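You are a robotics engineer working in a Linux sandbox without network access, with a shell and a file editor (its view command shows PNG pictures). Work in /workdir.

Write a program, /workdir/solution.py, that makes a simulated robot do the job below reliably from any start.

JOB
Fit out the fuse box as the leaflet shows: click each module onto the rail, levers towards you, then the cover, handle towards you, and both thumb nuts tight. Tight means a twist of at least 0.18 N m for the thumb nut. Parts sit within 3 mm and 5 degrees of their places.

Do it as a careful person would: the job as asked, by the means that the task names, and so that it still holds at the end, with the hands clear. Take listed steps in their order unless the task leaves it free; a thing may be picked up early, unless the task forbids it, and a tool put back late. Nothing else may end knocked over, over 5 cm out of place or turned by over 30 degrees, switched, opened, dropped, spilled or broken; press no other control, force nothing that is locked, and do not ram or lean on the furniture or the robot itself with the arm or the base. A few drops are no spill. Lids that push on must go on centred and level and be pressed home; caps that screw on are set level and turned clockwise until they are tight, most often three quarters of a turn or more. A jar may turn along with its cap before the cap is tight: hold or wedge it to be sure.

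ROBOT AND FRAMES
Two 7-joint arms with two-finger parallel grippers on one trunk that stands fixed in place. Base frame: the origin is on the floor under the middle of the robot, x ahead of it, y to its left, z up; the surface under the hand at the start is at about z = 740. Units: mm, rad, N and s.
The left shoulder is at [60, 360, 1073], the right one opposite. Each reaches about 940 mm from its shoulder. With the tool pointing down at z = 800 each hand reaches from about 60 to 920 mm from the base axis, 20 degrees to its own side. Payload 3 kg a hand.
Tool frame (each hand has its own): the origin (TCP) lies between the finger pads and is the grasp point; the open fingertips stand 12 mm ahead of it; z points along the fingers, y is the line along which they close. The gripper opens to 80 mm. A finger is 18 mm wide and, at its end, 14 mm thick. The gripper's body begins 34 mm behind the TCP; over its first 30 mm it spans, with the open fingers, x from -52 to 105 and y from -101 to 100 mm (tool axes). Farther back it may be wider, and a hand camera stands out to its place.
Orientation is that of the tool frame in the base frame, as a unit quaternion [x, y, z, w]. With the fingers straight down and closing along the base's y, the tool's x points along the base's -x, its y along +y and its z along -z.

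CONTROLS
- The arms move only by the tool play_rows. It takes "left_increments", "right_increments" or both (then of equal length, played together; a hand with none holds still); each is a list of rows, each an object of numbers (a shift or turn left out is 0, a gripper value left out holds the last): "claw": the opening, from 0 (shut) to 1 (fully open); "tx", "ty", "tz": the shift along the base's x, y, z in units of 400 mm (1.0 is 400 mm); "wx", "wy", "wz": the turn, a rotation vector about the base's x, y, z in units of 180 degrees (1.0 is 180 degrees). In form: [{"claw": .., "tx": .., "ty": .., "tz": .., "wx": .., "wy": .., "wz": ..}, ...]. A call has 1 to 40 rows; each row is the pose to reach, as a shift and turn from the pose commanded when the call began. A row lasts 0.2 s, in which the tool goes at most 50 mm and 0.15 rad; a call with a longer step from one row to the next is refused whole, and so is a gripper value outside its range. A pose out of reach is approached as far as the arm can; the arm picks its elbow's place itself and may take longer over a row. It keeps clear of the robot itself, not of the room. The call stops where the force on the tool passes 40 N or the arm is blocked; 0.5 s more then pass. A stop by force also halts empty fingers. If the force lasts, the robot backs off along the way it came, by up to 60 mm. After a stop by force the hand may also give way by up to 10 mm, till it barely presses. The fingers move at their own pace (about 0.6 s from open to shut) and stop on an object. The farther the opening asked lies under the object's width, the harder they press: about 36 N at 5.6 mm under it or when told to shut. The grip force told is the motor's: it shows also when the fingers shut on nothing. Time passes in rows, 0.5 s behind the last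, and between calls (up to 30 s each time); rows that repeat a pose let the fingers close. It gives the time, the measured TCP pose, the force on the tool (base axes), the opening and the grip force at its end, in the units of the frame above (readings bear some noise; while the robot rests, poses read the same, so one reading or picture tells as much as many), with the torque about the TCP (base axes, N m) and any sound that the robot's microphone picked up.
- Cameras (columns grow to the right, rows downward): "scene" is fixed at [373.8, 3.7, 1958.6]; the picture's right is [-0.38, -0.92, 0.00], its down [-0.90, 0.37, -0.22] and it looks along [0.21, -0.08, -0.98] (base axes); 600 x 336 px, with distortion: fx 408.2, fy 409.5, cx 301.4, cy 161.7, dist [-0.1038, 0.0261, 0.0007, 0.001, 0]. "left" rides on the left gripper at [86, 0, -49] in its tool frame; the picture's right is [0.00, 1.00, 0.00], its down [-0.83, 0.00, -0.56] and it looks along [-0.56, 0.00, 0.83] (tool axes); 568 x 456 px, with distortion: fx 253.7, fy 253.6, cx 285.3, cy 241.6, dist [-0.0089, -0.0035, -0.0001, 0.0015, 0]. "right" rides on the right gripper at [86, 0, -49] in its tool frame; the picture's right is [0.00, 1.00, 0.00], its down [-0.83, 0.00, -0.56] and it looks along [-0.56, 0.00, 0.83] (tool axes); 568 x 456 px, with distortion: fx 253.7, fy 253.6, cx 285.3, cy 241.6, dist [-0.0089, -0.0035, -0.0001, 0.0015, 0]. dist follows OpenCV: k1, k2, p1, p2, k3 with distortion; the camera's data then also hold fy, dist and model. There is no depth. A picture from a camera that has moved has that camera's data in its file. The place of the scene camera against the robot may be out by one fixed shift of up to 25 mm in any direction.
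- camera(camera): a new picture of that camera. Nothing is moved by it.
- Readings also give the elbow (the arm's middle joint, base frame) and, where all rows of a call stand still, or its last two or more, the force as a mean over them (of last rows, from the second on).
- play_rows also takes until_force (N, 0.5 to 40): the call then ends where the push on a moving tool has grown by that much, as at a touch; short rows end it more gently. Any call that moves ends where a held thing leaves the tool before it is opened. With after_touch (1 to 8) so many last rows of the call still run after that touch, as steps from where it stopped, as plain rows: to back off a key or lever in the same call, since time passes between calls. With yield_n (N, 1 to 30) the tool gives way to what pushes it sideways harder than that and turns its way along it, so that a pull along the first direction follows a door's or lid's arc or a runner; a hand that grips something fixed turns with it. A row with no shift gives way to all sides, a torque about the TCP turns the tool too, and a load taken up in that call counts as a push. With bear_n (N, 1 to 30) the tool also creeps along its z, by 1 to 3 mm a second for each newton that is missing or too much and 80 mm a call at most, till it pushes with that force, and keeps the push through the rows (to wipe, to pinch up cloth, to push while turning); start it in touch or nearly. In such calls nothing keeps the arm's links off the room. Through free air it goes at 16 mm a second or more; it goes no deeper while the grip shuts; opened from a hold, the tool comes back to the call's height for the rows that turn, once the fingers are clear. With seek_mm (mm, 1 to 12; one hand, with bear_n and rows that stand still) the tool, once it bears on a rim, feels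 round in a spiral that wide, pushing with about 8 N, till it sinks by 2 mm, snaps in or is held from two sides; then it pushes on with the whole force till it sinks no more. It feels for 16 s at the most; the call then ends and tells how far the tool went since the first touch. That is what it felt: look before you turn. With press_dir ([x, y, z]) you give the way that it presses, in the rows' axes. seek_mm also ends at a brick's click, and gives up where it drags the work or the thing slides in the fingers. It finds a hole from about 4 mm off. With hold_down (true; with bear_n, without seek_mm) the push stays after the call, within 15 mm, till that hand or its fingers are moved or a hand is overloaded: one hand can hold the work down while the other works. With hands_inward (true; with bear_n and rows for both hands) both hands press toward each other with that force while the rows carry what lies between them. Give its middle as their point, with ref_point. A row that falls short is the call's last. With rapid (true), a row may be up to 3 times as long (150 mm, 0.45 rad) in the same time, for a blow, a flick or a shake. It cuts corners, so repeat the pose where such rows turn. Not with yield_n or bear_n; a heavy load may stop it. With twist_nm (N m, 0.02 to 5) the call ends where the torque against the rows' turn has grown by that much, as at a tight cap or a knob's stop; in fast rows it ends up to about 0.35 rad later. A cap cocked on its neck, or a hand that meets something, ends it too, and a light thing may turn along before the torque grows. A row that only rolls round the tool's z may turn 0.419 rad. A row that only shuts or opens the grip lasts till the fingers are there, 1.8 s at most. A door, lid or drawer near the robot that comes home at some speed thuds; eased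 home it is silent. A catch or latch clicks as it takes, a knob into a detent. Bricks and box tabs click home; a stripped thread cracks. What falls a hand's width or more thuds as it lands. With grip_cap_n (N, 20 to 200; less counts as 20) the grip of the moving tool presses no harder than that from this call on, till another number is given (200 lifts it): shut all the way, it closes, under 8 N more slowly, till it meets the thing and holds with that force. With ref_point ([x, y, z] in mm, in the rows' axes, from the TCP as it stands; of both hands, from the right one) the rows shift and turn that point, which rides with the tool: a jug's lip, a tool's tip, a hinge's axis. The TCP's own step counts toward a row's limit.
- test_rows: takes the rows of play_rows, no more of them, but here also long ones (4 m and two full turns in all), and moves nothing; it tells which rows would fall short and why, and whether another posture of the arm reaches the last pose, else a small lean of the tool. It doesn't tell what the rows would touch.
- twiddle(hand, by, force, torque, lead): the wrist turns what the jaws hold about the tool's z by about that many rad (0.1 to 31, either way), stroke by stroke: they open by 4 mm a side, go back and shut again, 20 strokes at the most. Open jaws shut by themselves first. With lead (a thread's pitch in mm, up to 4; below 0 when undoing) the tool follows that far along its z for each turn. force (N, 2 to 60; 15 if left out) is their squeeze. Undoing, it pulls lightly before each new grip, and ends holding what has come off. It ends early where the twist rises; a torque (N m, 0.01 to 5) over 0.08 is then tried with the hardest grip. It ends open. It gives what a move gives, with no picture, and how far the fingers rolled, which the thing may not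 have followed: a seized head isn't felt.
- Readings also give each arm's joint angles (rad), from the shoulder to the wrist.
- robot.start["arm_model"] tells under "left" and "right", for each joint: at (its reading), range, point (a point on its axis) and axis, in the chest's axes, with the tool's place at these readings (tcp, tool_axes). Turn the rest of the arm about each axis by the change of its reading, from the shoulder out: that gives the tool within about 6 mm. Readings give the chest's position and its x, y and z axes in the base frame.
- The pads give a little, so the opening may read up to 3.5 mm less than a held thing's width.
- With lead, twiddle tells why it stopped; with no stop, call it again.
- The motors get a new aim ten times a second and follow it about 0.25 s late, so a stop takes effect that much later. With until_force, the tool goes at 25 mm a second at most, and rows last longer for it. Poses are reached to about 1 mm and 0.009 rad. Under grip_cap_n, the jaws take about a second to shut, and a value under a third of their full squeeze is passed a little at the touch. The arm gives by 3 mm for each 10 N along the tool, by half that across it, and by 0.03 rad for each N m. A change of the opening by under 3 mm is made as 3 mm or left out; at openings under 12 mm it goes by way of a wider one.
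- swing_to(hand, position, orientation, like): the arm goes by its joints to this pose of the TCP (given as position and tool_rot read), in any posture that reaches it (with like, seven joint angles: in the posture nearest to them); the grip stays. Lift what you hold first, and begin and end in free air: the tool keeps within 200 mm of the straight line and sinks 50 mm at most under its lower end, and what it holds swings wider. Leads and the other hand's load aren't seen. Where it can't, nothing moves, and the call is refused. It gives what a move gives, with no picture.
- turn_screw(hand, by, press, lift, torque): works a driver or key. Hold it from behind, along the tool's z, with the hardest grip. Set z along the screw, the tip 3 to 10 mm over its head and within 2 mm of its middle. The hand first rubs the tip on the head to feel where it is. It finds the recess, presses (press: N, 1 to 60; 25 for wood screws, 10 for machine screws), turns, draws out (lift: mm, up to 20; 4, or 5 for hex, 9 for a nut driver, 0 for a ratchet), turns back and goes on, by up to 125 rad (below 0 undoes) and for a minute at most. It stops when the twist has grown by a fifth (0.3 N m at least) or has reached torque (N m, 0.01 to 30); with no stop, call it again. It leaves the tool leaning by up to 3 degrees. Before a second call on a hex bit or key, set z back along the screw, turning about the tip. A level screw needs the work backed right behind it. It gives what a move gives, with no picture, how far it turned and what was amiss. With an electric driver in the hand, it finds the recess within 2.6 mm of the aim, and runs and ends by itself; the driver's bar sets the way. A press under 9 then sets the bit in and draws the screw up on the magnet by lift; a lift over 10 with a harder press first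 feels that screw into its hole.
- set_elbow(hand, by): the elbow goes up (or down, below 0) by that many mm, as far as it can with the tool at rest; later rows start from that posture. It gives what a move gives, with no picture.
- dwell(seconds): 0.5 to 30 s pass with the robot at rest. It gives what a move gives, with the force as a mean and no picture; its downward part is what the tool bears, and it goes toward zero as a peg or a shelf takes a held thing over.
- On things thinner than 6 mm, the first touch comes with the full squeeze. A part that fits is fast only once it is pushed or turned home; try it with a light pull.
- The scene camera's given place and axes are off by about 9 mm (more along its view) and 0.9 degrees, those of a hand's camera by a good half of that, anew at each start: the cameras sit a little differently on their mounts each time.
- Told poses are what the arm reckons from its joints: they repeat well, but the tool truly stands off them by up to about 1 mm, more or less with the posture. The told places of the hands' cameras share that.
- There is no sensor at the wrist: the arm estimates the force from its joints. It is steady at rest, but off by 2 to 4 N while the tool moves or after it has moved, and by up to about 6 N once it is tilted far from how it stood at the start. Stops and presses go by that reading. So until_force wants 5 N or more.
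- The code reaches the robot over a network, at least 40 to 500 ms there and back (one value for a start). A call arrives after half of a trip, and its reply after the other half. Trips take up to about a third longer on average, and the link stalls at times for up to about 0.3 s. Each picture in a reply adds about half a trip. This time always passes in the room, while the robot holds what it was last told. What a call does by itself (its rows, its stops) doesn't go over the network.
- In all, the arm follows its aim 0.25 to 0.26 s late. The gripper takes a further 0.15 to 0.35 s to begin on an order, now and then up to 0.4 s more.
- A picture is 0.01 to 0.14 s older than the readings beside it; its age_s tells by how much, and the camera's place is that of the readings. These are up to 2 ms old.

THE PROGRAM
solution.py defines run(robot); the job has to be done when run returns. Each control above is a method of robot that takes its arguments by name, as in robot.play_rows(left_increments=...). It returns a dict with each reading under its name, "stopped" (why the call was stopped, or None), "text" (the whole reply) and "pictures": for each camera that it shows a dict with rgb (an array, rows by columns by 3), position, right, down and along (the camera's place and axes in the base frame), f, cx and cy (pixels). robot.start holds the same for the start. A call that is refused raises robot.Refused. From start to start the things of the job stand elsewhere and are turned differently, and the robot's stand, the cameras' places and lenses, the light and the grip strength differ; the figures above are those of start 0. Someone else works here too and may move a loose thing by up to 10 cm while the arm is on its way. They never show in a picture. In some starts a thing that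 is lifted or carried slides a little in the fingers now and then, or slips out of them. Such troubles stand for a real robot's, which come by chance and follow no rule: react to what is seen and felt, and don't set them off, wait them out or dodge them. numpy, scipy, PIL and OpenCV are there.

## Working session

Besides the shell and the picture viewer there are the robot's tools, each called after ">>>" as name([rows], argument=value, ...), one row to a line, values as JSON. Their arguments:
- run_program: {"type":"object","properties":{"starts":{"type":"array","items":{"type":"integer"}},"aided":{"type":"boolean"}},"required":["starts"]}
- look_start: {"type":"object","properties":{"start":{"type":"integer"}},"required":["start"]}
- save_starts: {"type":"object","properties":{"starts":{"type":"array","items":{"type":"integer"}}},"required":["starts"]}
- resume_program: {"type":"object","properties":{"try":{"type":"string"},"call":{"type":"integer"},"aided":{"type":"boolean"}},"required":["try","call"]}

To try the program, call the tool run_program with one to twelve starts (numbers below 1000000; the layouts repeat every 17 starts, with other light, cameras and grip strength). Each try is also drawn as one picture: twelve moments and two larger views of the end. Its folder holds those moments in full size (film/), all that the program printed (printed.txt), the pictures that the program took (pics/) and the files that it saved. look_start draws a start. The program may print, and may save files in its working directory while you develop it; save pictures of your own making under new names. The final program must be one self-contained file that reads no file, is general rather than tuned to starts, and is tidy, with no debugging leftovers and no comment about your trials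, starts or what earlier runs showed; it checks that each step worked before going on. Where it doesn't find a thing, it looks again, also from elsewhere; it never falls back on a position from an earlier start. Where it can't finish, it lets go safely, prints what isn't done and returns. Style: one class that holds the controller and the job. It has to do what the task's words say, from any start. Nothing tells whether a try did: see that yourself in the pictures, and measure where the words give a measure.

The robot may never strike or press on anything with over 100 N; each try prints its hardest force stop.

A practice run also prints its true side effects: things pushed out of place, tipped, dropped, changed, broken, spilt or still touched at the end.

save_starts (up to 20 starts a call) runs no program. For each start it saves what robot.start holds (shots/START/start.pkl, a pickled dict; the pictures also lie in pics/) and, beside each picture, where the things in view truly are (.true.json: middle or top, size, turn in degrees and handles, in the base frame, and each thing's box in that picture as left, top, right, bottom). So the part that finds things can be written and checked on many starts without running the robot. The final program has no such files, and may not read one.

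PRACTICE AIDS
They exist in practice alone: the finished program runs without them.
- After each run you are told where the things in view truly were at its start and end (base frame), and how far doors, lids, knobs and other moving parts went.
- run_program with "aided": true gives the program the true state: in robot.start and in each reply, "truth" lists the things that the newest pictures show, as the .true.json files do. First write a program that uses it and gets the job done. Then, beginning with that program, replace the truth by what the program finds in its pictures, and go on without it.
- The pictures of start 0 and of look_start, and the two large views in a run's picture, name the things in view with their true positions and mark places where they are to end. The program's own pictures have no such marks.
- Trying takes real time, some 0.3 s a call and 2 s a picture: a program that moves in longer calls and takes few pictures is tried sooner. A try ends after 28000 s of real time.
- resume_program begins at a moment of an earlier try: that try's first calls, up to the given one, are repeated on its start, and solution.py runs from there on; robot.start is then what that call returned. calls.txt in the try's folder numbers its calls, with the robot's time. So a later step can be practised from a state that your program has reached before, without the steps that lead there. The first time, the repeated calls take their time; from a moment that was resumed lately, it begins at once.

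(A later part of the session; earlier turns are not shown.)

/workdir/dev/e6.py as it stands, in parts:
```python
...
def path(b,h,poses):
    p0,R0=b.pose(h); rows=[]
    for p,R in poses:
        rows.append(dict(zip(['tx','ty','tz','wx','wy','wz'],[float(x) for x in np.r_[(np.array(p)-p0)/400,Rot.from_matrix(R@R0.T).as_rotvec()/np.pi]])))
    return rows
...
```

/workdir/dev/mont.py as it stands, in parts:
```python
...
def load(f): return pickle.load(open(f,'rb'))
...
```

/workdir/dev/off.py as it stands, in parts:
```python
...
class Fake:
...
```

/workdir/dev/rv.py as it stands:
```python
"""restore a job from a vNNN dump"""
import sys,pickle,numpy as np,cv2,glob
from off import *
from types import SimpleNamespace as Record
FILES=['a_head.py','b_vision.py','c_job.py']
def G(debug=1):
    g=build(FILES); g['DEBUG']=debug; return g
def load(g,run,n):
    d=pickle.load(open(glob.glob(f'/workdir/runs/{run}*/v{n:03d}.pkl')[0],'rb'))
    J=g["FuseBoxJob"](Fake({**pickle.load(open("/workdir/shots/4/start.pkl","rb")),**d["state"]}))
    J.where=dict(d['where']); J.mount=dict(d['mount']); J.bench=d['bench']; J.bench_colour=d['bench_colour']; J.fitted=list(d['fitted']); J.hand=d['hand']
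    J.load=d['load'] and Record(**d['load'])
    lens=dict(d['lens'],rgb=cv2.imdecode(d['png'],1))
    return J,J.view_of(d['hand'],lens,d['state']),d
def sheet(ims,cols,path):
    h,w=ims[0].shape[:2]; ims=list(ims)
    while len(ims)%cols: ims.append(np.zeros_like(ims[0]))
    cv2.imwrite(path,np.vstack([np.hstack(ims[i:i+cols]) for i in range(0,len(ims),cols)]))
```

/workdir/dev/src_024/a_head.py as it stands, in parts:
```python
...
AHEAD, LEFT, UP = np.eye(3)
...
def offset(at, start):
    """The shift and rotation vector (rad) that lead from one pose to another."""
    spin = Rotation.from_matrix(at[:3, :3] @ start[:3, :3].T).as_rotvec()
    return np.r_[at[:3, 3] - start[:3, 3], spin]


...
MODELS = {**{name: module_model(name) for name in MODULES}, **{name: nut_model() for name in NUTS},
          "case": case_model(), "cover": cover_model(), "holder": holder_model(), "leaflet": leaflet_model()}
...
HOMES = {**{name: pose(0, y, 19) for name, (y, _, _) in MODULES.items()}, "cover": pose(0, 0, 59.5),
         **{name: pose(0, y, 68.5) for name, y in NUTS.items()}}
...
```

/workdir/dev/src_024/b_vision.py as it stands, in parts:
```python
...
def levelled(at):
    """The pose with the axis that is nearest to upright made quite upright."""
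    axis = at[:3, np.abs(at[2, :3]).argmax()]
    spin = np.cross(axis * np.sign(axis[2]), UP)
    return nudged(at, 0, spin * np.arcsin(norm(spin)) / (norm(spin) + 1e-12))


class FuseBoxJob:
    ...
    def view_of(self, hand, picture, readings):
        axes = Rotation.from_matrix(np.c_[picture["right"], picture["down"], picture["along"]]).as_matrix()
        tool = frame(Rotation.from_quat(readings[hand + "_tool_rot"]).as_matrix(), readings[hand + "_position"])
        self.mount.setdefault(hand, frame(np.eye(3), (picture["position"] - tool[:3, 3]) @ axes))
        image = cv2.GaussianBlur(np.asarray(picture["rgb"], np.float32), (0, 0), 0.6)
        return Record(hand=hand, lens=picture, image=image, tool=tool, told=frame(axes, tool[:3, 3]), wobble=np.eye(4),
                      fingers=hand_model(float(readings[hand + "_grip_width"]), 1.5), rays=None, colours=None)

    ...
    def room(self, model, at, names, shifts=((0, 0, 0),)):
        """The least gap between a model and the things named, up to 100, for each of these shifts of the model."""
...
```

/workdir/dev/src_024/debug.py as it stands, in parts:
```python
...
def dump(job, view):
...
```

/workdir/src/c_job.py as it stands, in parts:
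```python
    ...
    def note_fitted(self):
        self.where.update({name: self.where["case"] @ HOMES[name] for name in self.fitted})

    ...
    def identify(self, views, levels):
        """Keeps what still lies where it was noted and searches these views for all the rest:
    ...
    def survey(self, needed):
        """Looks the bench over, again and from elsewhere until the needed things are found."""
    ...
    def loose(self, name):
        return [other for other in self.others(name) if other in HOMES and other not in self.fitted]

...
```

View /tmp/a.png

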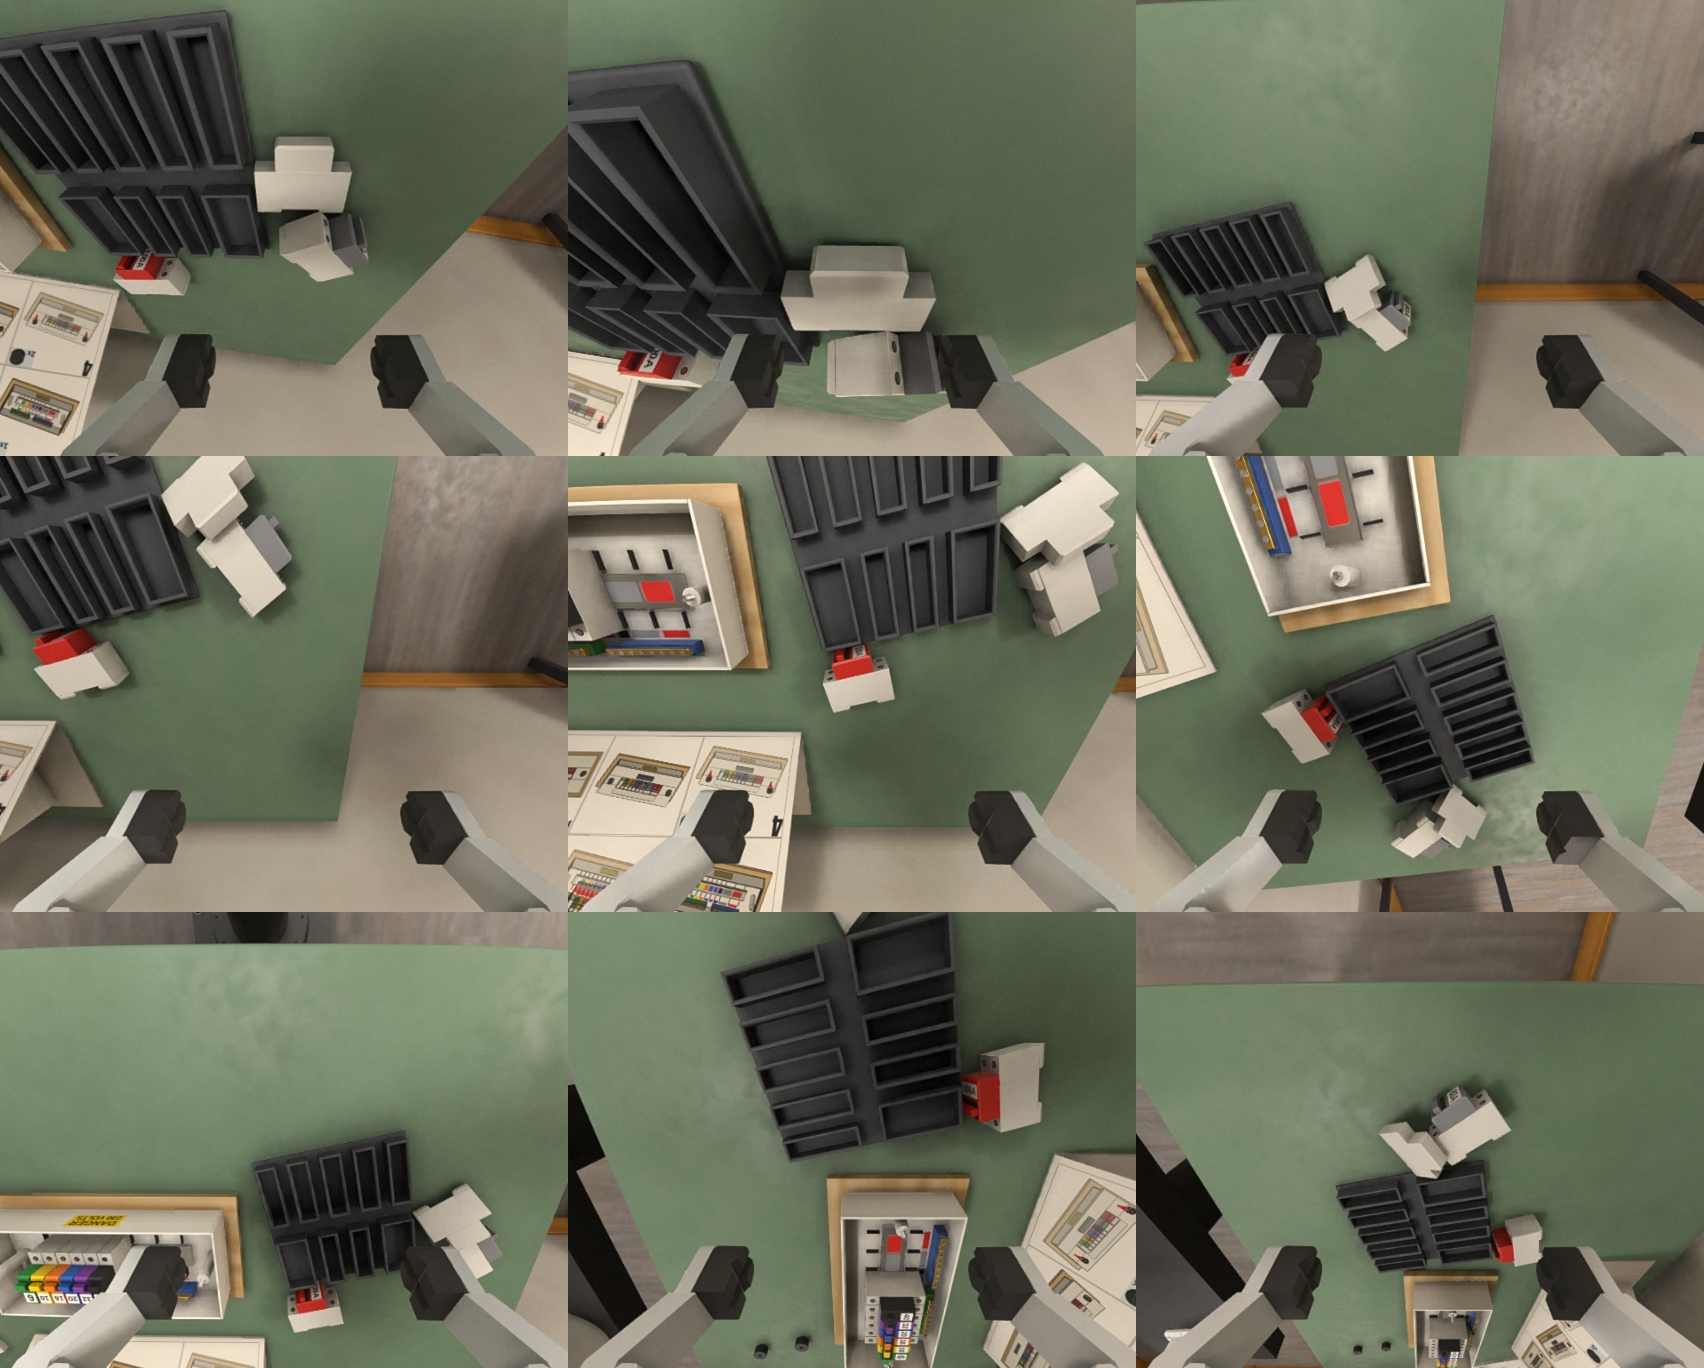

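View /tmp/b.png

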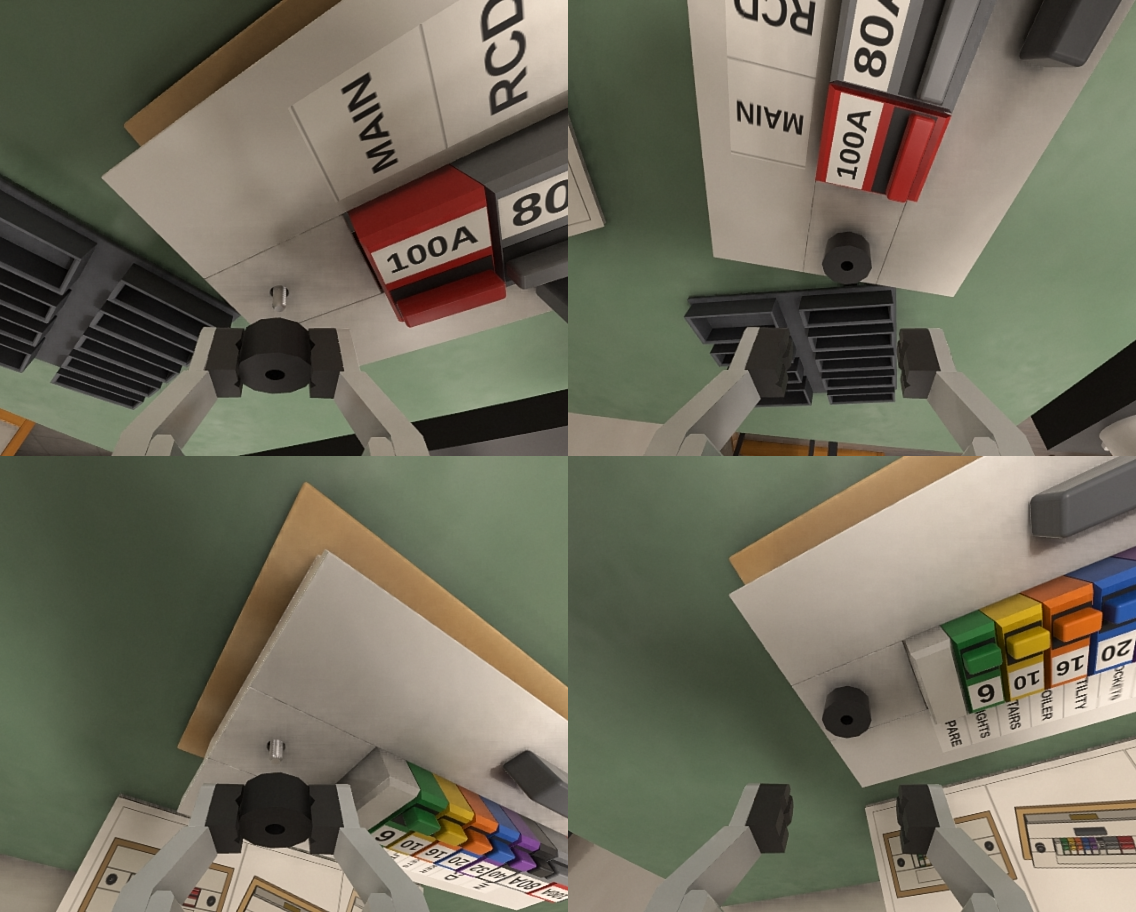

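```bash
cd /workdir/dev; cat off.py; cat t5.py; python3 - <<'EOF'
import pickle,numpy as np
from scipy.spatial.transform import Rotation as R
for k in (0,4,9):
    s=pickle.load(open(f'/workdir/shots/{k}/start.pkl','rb'))
    for h in('left','right'):
        p=s['pictures'][h]; T=R.from_quat(s[h+'_tool_rot']).as_matrix()
        print(k,h,(T.T@(np.array(p['position'])-s[h+'_position'])).round(2),(T.T@np.c_[p['right'],p['down'],p['along']]).round(4).T.tolist())
EOF
```

```text
import sys,pickle,glob,time,numpy as np,cv2
np.set_printoptions(precision=2,suppress=True,linewidth=220)
def build(files):
    src=''.join(open('/workdir/src/'+f).read() for f in files); g={}; exec(compile(src,'sol','exec'),g); return g
class Fake:
    class Refused(Exception): pass
    def __init__(s,start): s.start=start
def folder(k): return glob.glob(f'/workdir/runs/00[89]_start{k}/')[0]
def pics(k): return [pickle.load(open(p,'rb')) for p in sorted(glob.glob(folder(k)+'p0*.pkl'))]
def handof(d): return 'left' if np.linalg.norm(np.array(d['position'])-d['state']['left_position'])<150 else 'right'
def truthposes(g,truths):
    T={}
    for t in truths: T[t['name']+(str(round(t['centre'][0]/5)) if 'nut' in t['name'] else '')]=t
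    pose=g['pose']; W={}; nuts=list(g['NUTS'])
    for n,t in T.items():
        x,y,z=t['centre']; yaw=t['yaw']+90
        if 'case' in n: W['case']=pose(x,y,740,yaw)
        elif 'cover' in n: W['cover']=pose(x,y,t['foot_top_z'][0],yaw)
        elif 'holder' in n: W['holder']=pose(x,y,740,yaw)
        elif 'leaflet' in n: W['leaflet']=pose(x,y,740,yaw)@pose(-96,0,0,pitch=20)
        elif 'nut' in n:
            if nuts: W[nuts.pop(0)]=pose(x,y,t['foot_top_z'][0])
        else:
            k=n.split()[0]; h=34 if k=='blank' else 37.5
            if t['tilt']<20: W[k]=pose(x,y,z-h,yaw)
            else: W[k]=[pose(x,y,z,t['yaw']+s*r,0,r)@pose(0,0,-h) for r in (90,-90) for s in (1,-1)]
    return W
def draw(g,J,v,names=None,scale=2,rot=True):
    im=cv2.resize(np.asarray(v.lens['rgb'])[:,:,::-1].copy(),None,fx=scale,fy=scale,interpolation=cv2.INTER_CUBIC)
    for n in names or J.where:
        m=J.match_edges(v,n,2)
        if m is None: continue
        uv=g['project'](v.lens,g['carry'](np.linalg.inv(J.eye(v))@J.where[n],m.points))
        for u,e in zip(uv,m.miss): cv2.circle(im,tuple(int(x) for x in np.round((u+.5)*scale-.5)),1,(0,255,255) if e<1 else (0,0,255),-1)
    return cv2.rotate(im,cv2.ROTATE_180) if rot else im
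from off import *
g=build(['a_head.py','b_vision.py','c_job.py']); globals().update({k:v for k,v in g.items() if not k.startswith('__')})
import os; g['DEBUG']=int(os.environ.get('D',0))
for k in map(int,sys.argv[1:]):
    t0=time.time(); P=pics(k); J=FuseBoxJob(Fake(pickle.load(open('/workdir/shots/4/start.pkl','rb')))); V=[J.view_of(handof(d),d,d['state']) for d in P]
    G,_,_=pickle.load(open(f'/tmp/gt{k}.pkl','rb')); tours=[0]
    def tour(v):
        tours[0]+=1
        return V
    J.tour=tour
    ok=J.survey(['case',*HOMES])
    err={}
    for n,a in J.where.items():
        if n in NUTS: e=min(norm(a[:3,3]-G[q][:3,3]) for q in NUTS); r=slant(a[:3,2])
        else:
            e=norm(middle(n,a)-middle(n,G[n])); r=np.degrees(norm(offset(a,G[n])[3:]))
            if n=='blank': r=min(r,np.degrees(norm(offset(a@pose(yaw=180),G[n])[3:])))
        if e>(1.5 if n!='leaflet' else 10) or r>2: err[n]=(round(float(e),1),round(float(r)))
    print(k,ok,tours,'missing',set(MODELS)-set(J.where),'err',err,'t',round(time.time()-t0),flush=True)
    pickle.dump((J.where,J.mount,J.bench,J.bench_colour),open(f'/tmp/est{k}.pkl','wb'))
0 left [ 86.9  -0.8 -50.3] [[0.0004, 1.0, 0.0015], [-0.827, 0.0011, -0.5622], [-0.5622, -0.001, 0.827]]
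0 right [ 86.     0.6  -47.97] [[-0.0001, 1.0, 0.0002], [-0.8275, 0.0, -0.5615], [-0.5615, -0.0002, 0.8275]]
4 left [ 85.9    0.63 -50.03] [[-0.0017, 1.0, -0.0014], [-0.8269, -0.0023, -0.5623], [-0.5624, 0.0001, 0.8269]]
4 right [ 85.6  -0.2 -48.4] [[-0.0022, 1.0, 0.0], [-0.8266, -0.0018, -0.5628], [-0.5628, -0.0013, 0.8266]]
9 left [ 86.9  -0.2 -50.2] [[-0.001, 1.0, -0.0007], [-0.8269, -0.0012, -0.5624], [-0.5624, 0.0, 0.8269]]
9 right [ 86.1   0.6 -48.3] [[-0.0006, 1.0, -0.0009], [-0.8266, -0.0011, -0.5627], [-0.5627, 0.0004, 0.8266]]
```

```bash
cd /workdir/dev; export OMP_NUM_THREADS=1 OPENBLAS_NUM_THREADS=1; cat > rp.py <<'EOF'
"""views from the pics of a clean run"""
import json,os
from rv import *
AX=np.array([[0,1,0],[-0.827,0,-0.5622],[-0.5622,0,0.827]]).T
def names(run): return sorted(os.path.basename(f)[:-4] for f in glob.glob(f'/workdir/runs/{run}/pics/*.png') if '000_' not in f)
def view(g,J,run,name,width=80):
    d=json.load(open(f'/workdir/runs/{run}/pics/{name}.json')); d['rgb']=cv2.imread(f'/workdir/runs/{run}/pics/{name}.png')[...,::-1].copy()
    for k in('position','right','down','along'): d[k]=np.array(d[k])
    h=name.split('_')[1]; R=g['Rotation'].from_matrix(np.c_[d['right'],d['down'],d['along']]@AX.T)
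    st={h+'_tool_rot':R.as_quat(),h+'_position':d['position']-R.apply([86,0,-49]),h+'_grip_width':width}
    return J.view_of(h,d,st)
def job(g): return g['FuseBoxJob'](Fake(pickle.load(open('/workdir/shots/4/start.pkl','rb'))))
def first(g,run):
    J=job(g); f=f'/tmp/first_{run}.pkl'
    if not os.path.exists(f):
        V=[view(g,J,run,n) for n in names(run)[:14]]; J.tour=lambda v:V
        J.survey(['case',*g['HOMES']]); pickle.dump((J.where,J.mount,J.bench,J.bench_colour),open(f,'wb'))
    J=job(g); J.where,J.mount,J.bench,J.bench_colour=pickle.load(open(f,'rb')); return J
EOF
cat > l1.py <<'EOF'
from rp import *
import time
g=G(1); run='025_start209'; J=first(g,run)
N=names(run); i=N.index('351_left'); print(N[i:i+14])
J.fitted=['black','purple','blue','orange','yellow','green']; J.note_fitted()
print({k:(v[:3,3].round(1),v[2,:3].round(2)) for k,v in J.where.items()})
V=[view(g,J,run,n) for n in N[i:i+14]]
g['DEBUG']=2
for levels in ((0,), (6, 20, 35), (50, 68, 85)):
    t=time.time(); print('levels',levels); J.identify(V,levels); print(time.time()-t)
pickle.dump(J.where,open('/tmp/w209.pkl','wb'))
EOF
python3 l1.py 2>&1 | cut -c1-400 | tail -120
```

```text
   cal right 0.86 [ 676.27 -172.74  745.73]
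   cal right 0.88 [ 672.81 -171.92  748.8 ]
   cal right 0.91 [ 670.41 -172.52  747.79]
   cal right 0.88 [ 671.8  -166.27  747.94]
   cal right 0.89 [ 671.82 -175.37  747.28]
   cal right 0.88 [ 679.45 -175.29  747.58]
   cal right 0.77 [ 682.35 -176.67  744.67]
   cal left 0.86 [ 669.98 -167.97  748.3 ]
   cal left 0.87 [ 671.16 -167.82  749.11]
   cal left 0.89 [ 676.59 -166.11  747.77]
   cal left 0.55 [ 675.12 -173.27  747.07]
    found assembly 0.89 0.78 [ 675.9 -170.   740. ] [0. 0. 1.] 0 of 1
    found leaflet 0.76 0.31 [ 876.3 -169.5  740. ] [-0.5  -0.    0.87] 0 of 2
    found holder 0.47 0.51 [620.6 155.1 740.1] [-0.  0.  1.] -166 of 6
    found cover 0.93 0.87 [ 803.5 -593.8  739.9] [0. 0. 1.] -64 of 2
    found purple 0.88 0.23 [681.5 147.3 746.5] [0. 0. 1.] 12 of 3
    found blue 0.87 0.31 [582.   61.4 745.9] [0.   0.01 1.  ] 12 of 3
    found orange 0.78 0.19 [544.8 225.3 746.8] [ 0. -0.  1.] 13 of 6
    found yellow 0.84 0.24 [671.8 189.8 746.8] [0. 0. 1.] 12 of 3
    found green 0.82 0.13 [553.9 184.3 746.6] [ 0. -0.  1.] 13 of 4
    found red 0.96 0.75 [809.9 132.2 757.3] [ 0.01 -1.    0.06] 105 of 3
    found holder 0.77 0.53 [619.6 155.7 739.9] [0. 0. 1.] 13 of 1
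    found black 0.87 0.08 [563.1 143.1 746.7] [ 0. -0.  1.] 12 of 1
    found grey 0.93 0.66 [681.6 312.7 766.4] [-0.22 -0.97  0.  ] 39 of 3
    found blank 0.9 0.98 [626.4 302.4 752.5] [ 0.08  1.   -0.01] -82 of 3
    found first nut 0.94 0.78 [ 520.9 -355.1  739.8] [-0. -0.  1.] -31 of 2
    found second nut 0.91 0.65 [ 438.5 -382.9  739.8] [0. 0. 1.] -163 of 2
['351_left', '353_left', '355_left', '357_left', '359_left', '361_left', '364_left', '367_right', '369_right', '371_right', '373_right', '375_right', '377_right', '379_right']
{'case': (array([ 675.9, -169.7,  740. ]), array([0., 0., 1.])), 'leaflet': (array([ 876.3, -169.5,  740. ]), array([-0.5 , -0.  ,  0.87])), 'cover': (array([ 804. , -593.9,  740. ]), array([0., 0., 1.])), 'purple': (array([ 675.9, -169.7,  759. ]), array([0., 0., 1.])), 'blue': (array([ 675.9, -187.7,  759. ]), array([0., 0., 1.])), 'orange': (array([ 675.9, -205.7,  758.9]), array([0., 0., 1.]))
levels (0,)
      cand assembly 0.87 0.58 False [ 675.9  -169.65  740.1 ] [-0. -0.  1.] 0
    found assembly 0.87 0.58 [ 675.9 -169.6  740.1] [-0. -0.  1.] 0 of 1
      cand leaflet 0.68 0.32 False [ 876.47 -168.    740.05] [-0.5   0.    0.87] 0
    found leaflet 0.68 0.32 [ 876.5 -168.   740.1] [-0.5   0.    0.87] 0 of 1
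      cand cover 0.9 0.94 False [ 803.81 -593.68  740.23] [0. 0. 1.] -64
    found cover 0.9 0.94 [ 803.8 -593.7  740.2] [0. 0. 1.] -64 of 1
      cand red 0.96 0.76 False [809.79 131.97 757.14] [ 0.   -1.    0.07] 105
    found red 0.96 0.76 [809.8 132.  757.1] [ 0.   -1.    0.07] 105 of 1
      cand holder 0.74 0.93 False [619.72 155.86 739.76] [0. 0. 1.] 13
    found holder 0.74 0.93 [619.7 155.9 739.8] [0. 0. 1.] 13 of 1
      cand grey 0.42 0.48 False [680.97 311.18 759.84] [ 0.07  1.   -0.02] -143
      cand grey 0.31 -0.85 False [660.07 246.16 743.3 ] [-0.    0.09  1.  ] 14
      cand blank 0.13 0.1 False [626.74 304.49 746.33] [0.08 1.   0.04] -82
      cand blank 0.37 -0.88 False [572.29 104.69 748.  ] [0.01 0.06 1.  ] 12
      cand first nut 0.97 0.76 False [ 520.77 -355.    739.8 ] [ 0. -0.  1.] -31
    found first nut 0.97 0.76 [ 520.8 -355.   739.8] [ 0. -0.  1.] -31 of 1
      cand second nut 0.94 0.69 False [ 438.37 -382.8   739.81] [-0.  0.  1.] -158
    found second nut 0.94 0.69 [ 438.4 -382.8  739.8] [-0.  0.  1.] -158 of 1
      cand grey 0.32 -0.84 False [659.93 245.85 743.17] [-0.01  0.08  1.  ] 13
      cand blank 0.37 -0.88 False [572.29 104.69 748.  ] [0.01 0.06 1.  ] 12
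      cand grey 0.32 -0.84 False [659.93 245.85 743.17] [-0.01  0.08  1.  ] 13
      cand grey 0.32 -0.84 False [659.93 245.85 743.17] [-0.01  0.08  1.  ] 13
      cand grey 0.78 0.59 False [687.87 316.68 757.52] [-0. -1.  0.] 38
      cand grey 0.78 0.59 False [687.87 316.69 757.52] [-0. -1.  0.] 38
    found grey 0.78 0.59 [687.9 316.7 757.5] [-0. -1.  0.] 38 of 3
      cand blank 0.37 -0.88 False [572.29 104.69 748.  ] [0.01 0.06 1.  ] 12
      cand blank 0.33 0.73 True [588.56 292.26 750.39] [0.03 0.98 0.2 ] 124
11.470627069473267
levels (6, 20, 35)
      cand assembly 0.87 0.58 False [ 675.9  -169.65  740.1 ] [-0. -0.  1.] 0
    found assembly 0.87 0.58 [ 675.9 -169.6  740.1] [-0. -0.  1.] 0 of 1
      cand leaflet 0.68 0.32 False [ 876.47 -167.99  740.05] [-0.5   0.    0.87] 0
    found leaflet 0.68 0.32 [ 876.5 -168.   740.1] [-0.5   0.    0.87] 0 of 1
      cand cover 0.9 0.94 False [ 803.81 -593.68  740.23] [0. 0. 1.] -64
    found cover 0.9 0.94 [ 803.8 -593.7  740.2] [0. 0. 1.] -64 of 1
      cand red 0.96 0.76 False [809.79 131.96 757.14] [ 0.   -1.    0.07] 105
    found red 0.96 0.76 [809.8 132.  757.1] [ 0.   -1.    0.07] 105 of 1
      cand holder 0.73 0.93 False [619.72 155.86 739.77] [0. 0. 1.] 13
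    found holder 0.73 0.93 [619.7 155.9 739.8] [0. 0. 1.] 13 of 1
      cand first nut 0.97 0.75 False [ 520.77 -354.99  739.8 ] [ 0. -0.  1.] -31
    found first nut 0.97 0.75 [ 520.8 -355.   739.8] [ 0. -0.  1.] -31 of 1
      cand second nut 0.95 0.67 False [ 438.37 -382.79  739.81] [-0.  0.  1.] -153
    found second nut 0.95 0.67 [ 438.4 -382.8  739.8] [-0.  0.  1.] -153 of 1
      cand grey 0.78 0.59 False [687.87 316.68 757.53] [-0. -1.  0.] 38
    found grey 0.78 0.59 [687.9 316.7 757.5] [-0. -1.  0.] 38 of 1
      cand blank 0.36 -0.89 False [572.38 104.65 748.23] [0.03 0.06 1.  ] 12
      cand blank 0.36 -0.89 False [572.38 104.65 748.23] [0.03 0.06 1.  ] 12
      cand blank 0.43 0.76 True [589.07 292.61 746.57] [0.07 0.93 0.36] 125
      cand blank 0.26 0.58 True [642.72 324.24 765.31] [-0.08  0.99 -0.11] -61
7.4861979484558105
levels (50, 68, 85)
      cand assembly 0.87 0.58 False [ 675.9  -169.65  740.1 ] [-0. -0.  1.] 0
    found assembly 0.87 0.58 [ 675.9 -169.6  740.1] [-0. -0.  1.] 0 of 1
      cand leaflet 0.68 0.32 False [ 876.48 -167.99  740.05] [-0.5   0.    0.87] 0
    found leaflet 0.68 0.32 [ 876.5 -168.   740.1] [-0.5   0.    0.87] 0 of 1
      cand cover 0.9 0.94 False [ 803.81 -593.68  740.23] [0. 0. 1.] -64
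    found cover 0.9 0.94 [ 803.8 -593.7  740.2] [0. 0. 1.] -64 of 1
      cand red 0.96 0.76 False [809.79 131.97 757.15] [ 0.   -1.    0.07] 105
    found red 0.96 0.76 [809.8 132.  757.1] [ 0.   -1.    0.07] 105 of 1
      cand holder 0.73 0.93 False [619.71 155.86 739.77] [0. 0. 1.] 13
    found holder 0.73 0.93 [619.7 155.9 739.8] [0. 0. 1.] 13 of 1
      cand first nut 0.97 0.75 False [ 520.77 -354.99  739.8 ] [ 0. -0.  1.] -32
    found first nut 0.97 0.75 [ 520.8 -355.   739.8] [ 0. -0.  1.] -32 of 1
      cand second nut 0.95 0.67 False [ 438.36 -382.81  739.81] [-0.  0.  1.] -149
    found second nut 0.95 0.67 [ 438.4 -382.8  739.8] [-0.  0.  1.] -149 of 1
      cand grey 0.78 0.59 False [687.87 316.68 757.52] [-0. -1.  0.] 38
    found grey 0.78 0.59 [687.9 316.7 757.5] [-0. -1.  0.] 38 of 1
      cand blank 0.36 -0.87 False [571.78 104.54 747.89] [0.   0.06 1.  ] 12
      cand blank 0.36 -0.87 False [571.78 104.54 747.89] [0.   0.06 1.  ] 12
      cand blank 0.18 0.43 False [622.12 345.72 780.44] [-0.  1. -0.] -9
      cand blank 0.17 0.36 True [579.71 309.52 782.19] [ 0.04  0.99 -0.12] 93
      cand blank 0.22 0.37 True [613.68 277.06 778.12] [-0.13 -0.99 -0.01] 2
      cand blank 0.3 0.48 True [643.53 292.89 774.96] [ 0.19 -0.98  0.05] 50
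7.707648992538452
```

```bash
cd /workdir/dev; export OMP_NUM_THREADS=1 OPENBLAS_NUM_THREADS=1; cat > l2.py <<'EOF'
from rp import *
g=G(0); globals().update({k:v for k,v in g.items() if not k.startswith('__') and k not in('view','job','names','first')})
J=first(g,'025_start209')
for n in ('blank','grey'):
    print(n,[ (o,J.room(MODELS[n],J.where[n],[o],np.outer((0,3,6,10,20,30,45),UP)).round(1)) for o in ('blank','grey','holder') if o!=n])
for k in range(17,34):
    J.where=pickle.load(open(f'/tmp/est{k}.pkl','rb'))[0]
    for n in HOMES:
        r=J.room(MODELS[n],J.where[n],J.loose(n),np.outer((0,3,6,10,20,30,45),UP))
        t=np.degrees(norm(offset(levelled(J.where[n]),J.where[n])[3:]))
        if r.min()<8 or t>1: print(k%17,n,r.round(1),round(t))
EOF
python3 l2.py; cat /workdir/shots/5/pics/000_scene.true.json | python3 -c "
import json,sys
for t in json.load(sys.stdin)['things']: print(t['name'],t['centre'],t['yaw'],t['tilt'],t['foot_top_z'])"
```

```text
blank [('grey', array([-0.3, -1.7, -1.9, -2.3, -2.4, -1.1,  1.8])), ('holder', array([ 1.1,  4.1,  5.1,  5.1,  5.1, 13.6, 28.5]))]
grey [('blank', array([-0.3,  1.9,  4.8,  8.1, 17.8, 27.6, 42.2])), ('holder', array([20.9, 23.1, 24.1, 24.1, 26.3, 34.1, 47.4]))]
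1 black [24.3 24.3 24.3 24.4 24.6 24.7 24.9] 1
1 blue [35.7 35.7 35.7 35.7 35.6 35.6 35.5] 2
1 yellow [26.4 26.4 26.5 26.5 26.7 26.8 27. ] 2
3 black [24.  24.1 24.2 24.3 24.5 24.7 25.1] 1
3 yellow [25.7 25.7 25.8 25.8 25.8 25.9 26. ] 2
4 yellow [25.6 25.7 25.7 25.8 25.9 26.1 26.3] 1
5 black [24.5 24.6 24.6 24.8 25.  25.3 25.7] 2
5 blue [45.4 45.4 45.5 45.6 45.8 46.  46.4] 1
5 orange [14.  14.2 14.5 14.8 15.7 16.9 23.6] 1
5 yellow [25.9 26.  26.1 26.2 26.5 26.7 27.1] 2
5 blank [-0.5 -1.7 -2.  -2.3 -2.5 -1.2  1.6] 5
5 grey [-0.5  1.9  4.8  8.  17.7 27.5 42.1] 13
5 red [15.  15.  15.  15.  15.1 15.1 15.2] 3
6 black [24.3 24.3 24.3 24.3 24.3 24.3 24.2] 1
7 black [23.6 23.7 23.8 24.  24.3 24.7 25.2] 2
7 purple [25.2 25.2 25.3 25.4 25.7 25.9 26.3] 1
7 orange [21.3 21.3 21.4 21.5 21.7 21.9 22.3] 3
7 yellow [25.2 25.3 25.4 25.5 25.8 26.1 26.5] 2
7 green [21.3 21.4 21.5 21.7 22.3 22.8 23.6] 1
8 red [49.2 49.3 49.3 49.3 49.4 49.5 49.7] 6
10 black [24.6 24.6 24.7 24.7 24.9 25.1 25.4] 1
10 yellow [26.3 26.4 26.5 26.6 26.9 27.2 27.6] 2
12 red [31.9 31.9 31.9 31.9 32.  32.1 32.2] 5
13 purple [26.  26.  26.1 26.2 26.3 26.3 26.3] 1
15 blue [45.  45.  45.1 45.2 45.4 45.7 46. ] 1
fuse box case [675.0, -170.0, 779.0] -90.0 0 [740.0, 819.0]
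fuse box cover [802.0, -593.0, 755.0] -154.0 0 [740.0, 770.0]
red isolator [773.0, 122.0, 760.0] 15.0 86 [740.0, 780.0]
grey trip switch [658.0, 341.0, 766.0] 39.0 90 [740.0, 793.0]
black breaker [563.0, 143.0, 784.0] -77.0 0 [746.0, 822.0]
purple breaker [681.0, 147.0, 784.0] -77.0 0 [746.0, 822.0]
blue breaker [581.0, 61.0, 784.0] -77.0 0 [746.0, 822.0]
orange breaker [544.0, 225.0, 784.0] -77.0 0 [746.0, 822.0]
yellow breaker [671.0, 189.0, 784.0] -77.0 0 [746.0, 822.0]
green breaker [553.0, 184.0, 784.0] -77.0 0 [746.0, 822.0]
blank module [593.0, 297.0, 752.0] 97.0 90 [740.0, 764.0]
thumb nut [437.0, -383.0, 748.0] 59.0 0 [740.0, 757.0]
thumb nut [520.0, -355.0, 748.0] 110.0 0 [740.0, 757.0]
breaker holder [619.0, 155.0, 752.0] -77.0 0 [740.0, 764.0]
```

```bash
cd /workdir; grep -n "rests" src/*.py; grep -B3 -h "slipped out" runs/01[4-9]*/printed.txt runs/02[0-3]*/printed.txt | grep -B1 "slipped out" | grep -v "^--" | cut -c1-210
```

```text
src/a_head.py:234:def part_model(parts, step, anchor, anchor_colour, rests):
src/a_head.py:236:    rests are the ways in which the thing can lie."""
src/a_head.py:239:    model.anchor, model.anchor_colour, model.rests = np.array(anchor, float), COLOURS.index(anchor_colour), rests
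src/a_head.py:252:    rests = [pose(), pose(roll=90), pose(roll=-90), pose(pitch=90), pose(pitch=-90), pose(roll=180)]
src/a_head.py:254:    return part_model(parts, 9, *anchor, rests)
src/b_vision.py:298:    def proposals(self, name, evidence, near, levels, rests):
src/b_vision.py:305:        for rest, level in itertools.product(rests, levels):
src/b_vision.py:344:            self.where[name] = pose(*at[:2, 3], TABLE, heading(at[:3, 0])) @ MODELS[name].rests[0]
src/b_vision.py:404:        groups = [] if not levels else [model.rests[:1], model.rests[1:]] if name in NUTS else [model.rests]
src/b_vision.py:405:        proposed = (at for rests in groups
src/b_vision.py:406:                    for at in itertools.islice(self.proposals(name, evidence, near, levels, rests), 8))
src/b_vision.py:440:        rough = next(self.proposals("case", evidence, None, (0,), MODELS["case"].rests), None)
src/c_job.py:283:            for rest, yaw in itertools.product(MODELS[name].rests[:5], range(0, 360, 45)):
      > l [515.9 145.5 804.8] miss [135.2 160.6 115.6   0.1  -0.  -48.6] F [ 0.1 -1.   1. ] w 0.0  heard: thud stopped in row 9 (left hand): the held thing left the tool; the commanded pose is now the measured 
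Setback: the grey has slipped out.
      > l [768.9 246.6 920. ] miss [-0.3 -0.2  1.7 -0.2 -0.2  0. ] F [ 0.1 -1.   0.9] w 34.7  stopped in row 3 (left hand): the held thing left the tool; the commanded pose is now the measured one
Setback: the red has slipped out.
      > l [767.1 246.1 920. ] miss [ 0.1 -0.1 -0.3 -0.  -0.2  0. ] F [-0.3 -0.9  1.5] w 34.7  stopped in row 3 (left hand): the held thing left the tool; the commanded pose is now the measured one
Setback: the red has slipped out.
      > r [ 774.8 -395.3  793.7] miss [-0.2  0.   0.  -0.1 -0.2 -0. ] F [ 0.6  1.5 -0.9] w 0.0  stopped in row 4 (right hand): the held thing left the tool; the commanded pose is now the measured one
Setback: the cover has slipped out.
      > r [562.6 143.2 920. ] miss [-1.  -0.1 -0.6 -0.  -0.  -0. ] F [-0.2  0.3 -0.9] w 34.6  stopped in row 3 (right hand): the held thing left the tool; the commanded pose is now the measured one
Setback: the black has slipped out.
      > l [526.9  41.2 968.2] miss [212.9 209.6 -47.5 -69.8 -24.4 112.2] F [-1.2  0.1 -0.2] w 0.0 swing [ 0.83  0.23  0.01  2.19 -1.24  1.1  -0.03] got [ 0.14  0.56  0.05  1.68 -0.24  0.87  0.92] stopped (left 
Setback: the grey has slipped out.
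      > r [ 673.  -312.9  855.4] miss [-0.1 -0.4  0.2  0.   0.   0. ] F [0.  0.5 0.2] w 0.0 
Setback: the second nut has slipped out.
      > r [ 672.7 -310.6  920. ] miss [ 4.2 -2.  13.3  0.4 -1.1  0.2] F [ 2.3  1.3 -0.7] w 0.0 swing [ 0.08  0.38 -0.    1.96  0.    0.8  -2.53] got [ 0.04  0.36  0.04  1.96 -0.01  0.81 -2.53] heard: thud stopp
Setback: the second nut has slipped out.
      > l [751.2 116.8 920. ] miss [-0.5 -0.3 -5.1  0.1 -0.3 -0.1] F [-0.7  1.7 -1.2] w 0.0  stopped in row 4 (left hand): the held thing left the tool; the commanded pose is now the measured one
Setback: the red has slipped out.
      > l [465.9 -27.8 963.3] miss [ 1.3  0.4  0.3 -0.4 -0.3  0.1] F [ 0.8 -1.8 -0.6] w 0.0 swing [ 0.77  0.41  0.01  1.75 -0.04  1.42 -2.21] got [ 0.74  0.41  0.04  1.75 -0.05  1.41 -2.21] heard: thud stopped 
Setback: the red has slipped out.
      > l [568.4  80.4 920. ] miss [-0.2 -0.5  0.7  0.   0.   0. ] F [1.5 0.3 1.7] w 34.7  stopped in row 3 (left hand): the held thing left the tool; the commanded pose is now the measured one
Setback: the red has slipped out.
      > r [ 861.4 -503.9  920. ] miss [ -0.1   0.4 -43.1   0.1   0.3   0. ] F [0.1 1.  0. ] w 0.0  stopped in row 3 (right hand): the held thing left the tool; the commanded pose is now the measured one
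Setback: the cover has slipped out.
      > r [ 641.5 -170.7  920. ] miss [-0.3  0.  -1.  -0.  -0.1  0. ] F [-2.4 -1.3  0.3] w 15.8 
Setback: the first nut has slipped out.
      > r [570.  -79.9 830.4] miss [ 0.1 -0.2  0.5  0.   0.   0. ] F [-0.7 -0.4 -1.1] w 27.0  stopped in row 4 (right hand): the held thing left the tool; the commanded pose is now the measured one
Setback: the black has slipped out.
      > l [759.3 164.3 913.2] miss [ 65.4 150.    2.8  23.2   9.5 -68.4] F [ 1.1  3.1 -1.9] w 0.0 swing [ 0.35  0.61 -0.09  1.69  0.21  0.6  -0.44] got [ 0.1   0.85 -0.02  1.19 -0.15  1.07 -1.61] stopped (left 
Setback: the grey has slipped out.
      > l [734.4 184.8 839.2] miss [ 1.1  0.4 -0.1  0.  -0.2  0. ] F [-0.5 -0.8 -0.4] w 13.5  stopped in row 4 (left hand): the held thing left the tool; the commanded pose is now the measured one
Setback: the red has slipped out.
      > r [569.7 -78.7 831.1] miss [ 0.  -0.2 -0.3  0.   0.   0. ] F [ 0.9 -1.  -1.6] w 28.7  stopped in row 4 (right hand): the held thing left the tool; the commanded pose is now the measured one
Setback: the black has slipped out.
      > r [ 569.5 -119.7  920. ] miss [-0.6  0.4 -0.4  0.3  0.2 -0. ] F [-0.2  0.2 -0.6] w 34.7  stopped in row 3 (right hand): the held thing left the tool; the commanded pose is now the measured one
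Setback: the black has slipped out.
      > r [ 569.2 -122.6  831.1] miss [0.4 0.5 0.3 0.  0.  0. ] F [-0.6 -0.1 -1.1] w 35.4 
Setback: the blue has slipped out.
      > r [780.2 -86.1 920. ] miss [-83.7  -5.5   7.3   0.1   0.6  21.6] F [ 0.7 -0.6 -3.9] w 0.0 swing [ 0.36  0.89  0.    1.09 -0.    1.15 -1.21] got [ 0.41  0.58 -0.01  1.61  0.01  0.96 -1.55] stopped (right
Setback: the blue has slipped out.
      > r [ 633.3 -171.8  920. ] miss [ 0.3 -0.4 -1.6 -0.1  0.2  0.1] F [-1.4  0.7 -2.1] w 0.0  stopped in row 4 (right hand): the held thing left the tool; the commanded pose is now the measured one
Setback: the blue has slipped out.
      > l [823.  315.9 920. ] miss [  -0.4   -0.2 -116.9    0.     0.     0. ] F [-1.4 -0.8 -0.6] w 2.2  stopped in row 1 (left hand): the held thing left the tool; the commanded pose is now the measured one
Setback: the grey has slipped out.
      > r [ 708.4 -499.9  920. ] miss [-0.1 -0.3 -5.4 -0.1 -0.2 -0.1] F [-1.5 -0.6 -1.5] w 0.0  stopped in row 4 (right hand): the held thing left the tool; the commanded pose is now the measured one
Setback: the cover has slipped out.
      > r [569.6 -80.  920. ] miss [ 0.7 -0.1  0.5 -0.1 -0.1 -0.1] F [-1.  -0.3  2.6] w 26.8  heard: thud stopped in row 3 (right hand): the held thing left the tool; the commanded pose is now the measured one
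Setback: the black has slipped out.
      > r [572.3 -80.7 793.7] miss [ 6.9  1.6 32.3 -0.2 -0.7  0.5] F [ 2.4 -3.9 -0.1] w 0.0  stopped in row 4 (right hand): the force on the tool passed its limit at 43 N (the readings are from after the stop);
Setback: the first nut has slipped out.
      > l [785.8 247.5 920. ] miss [-0.1  0.2  0.   0.2  0.   0.1] F [-0.9  0.4  1.8] w 35.1  heard: thud stopped in row 4 (left hand): the held thing left the tool; the commanded pose is now the measured one
Setback: the grey has slipped out.
      > l [793.3 271.5 920. ] miss [-0.1  0.2 -1.6 -0.1 -0.  -0.2] F [ 2.  -0.6  2.3] w 5.1  stopped in row 4 (left hand): the held thing left the tool; the commanded pose is now the measured one
Setback: the grey has slipped out.
```

```bash
cd /workdir; md5sum solution.py; wc -l solution.py src/*; diff -r src dev/src_024 && echo same; ls; ls runs | tail -15; ls dev
```

```text
280d4dd8a4e7fb4f067fb175c235fc4b  solution.py
  1763 solution.py
   536 src/a_head.py
   470 src/b_vision.py
   777 src/c_job.py
    34 src/debug.py
  3580 total
same
dev
mk.sh
mkfinal.sh
pics
runs
shots
solution.py
src
start0
023_start127
023_start134
023_start135
024_start207
024_start215
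024_start217
024_start218
025_start204
025_start205
025_start206
025_start208
025_start209
025_start210
025_start213
025_start214
ba1.py
base.py
dry.py
e1.py
e2.py
e3.py
e4.py
e5.py
e6.py
ed.py
fc.py
flip.py
geo.py
jumps.py
k1.py
k2.py
kin.py
l1.py
l2.py
lf.py
m_case.py
m_cov.py
m_mod.py
m_mod2.py
m_nut.py
mc.py
meas.py
mont.py
n1.py
n2.py
n3.py
n4.py
n5.py
n6.py
o1.py
o2.py
off.py
rp.py
rv.py
sb.py
sb2.py
src_024
sw.py
sw2.py
t1.py
t10.py
t11.py
t12.py
t12crop.py
t13.py
t14.py
t15.py
t16.py
t17.py
t18.py
t19.py
t2.py
t3.py
t4.py
t5.py
t5old.py
t6.py
t7.py
t8.py
t9.py
tm.py
top.py
```

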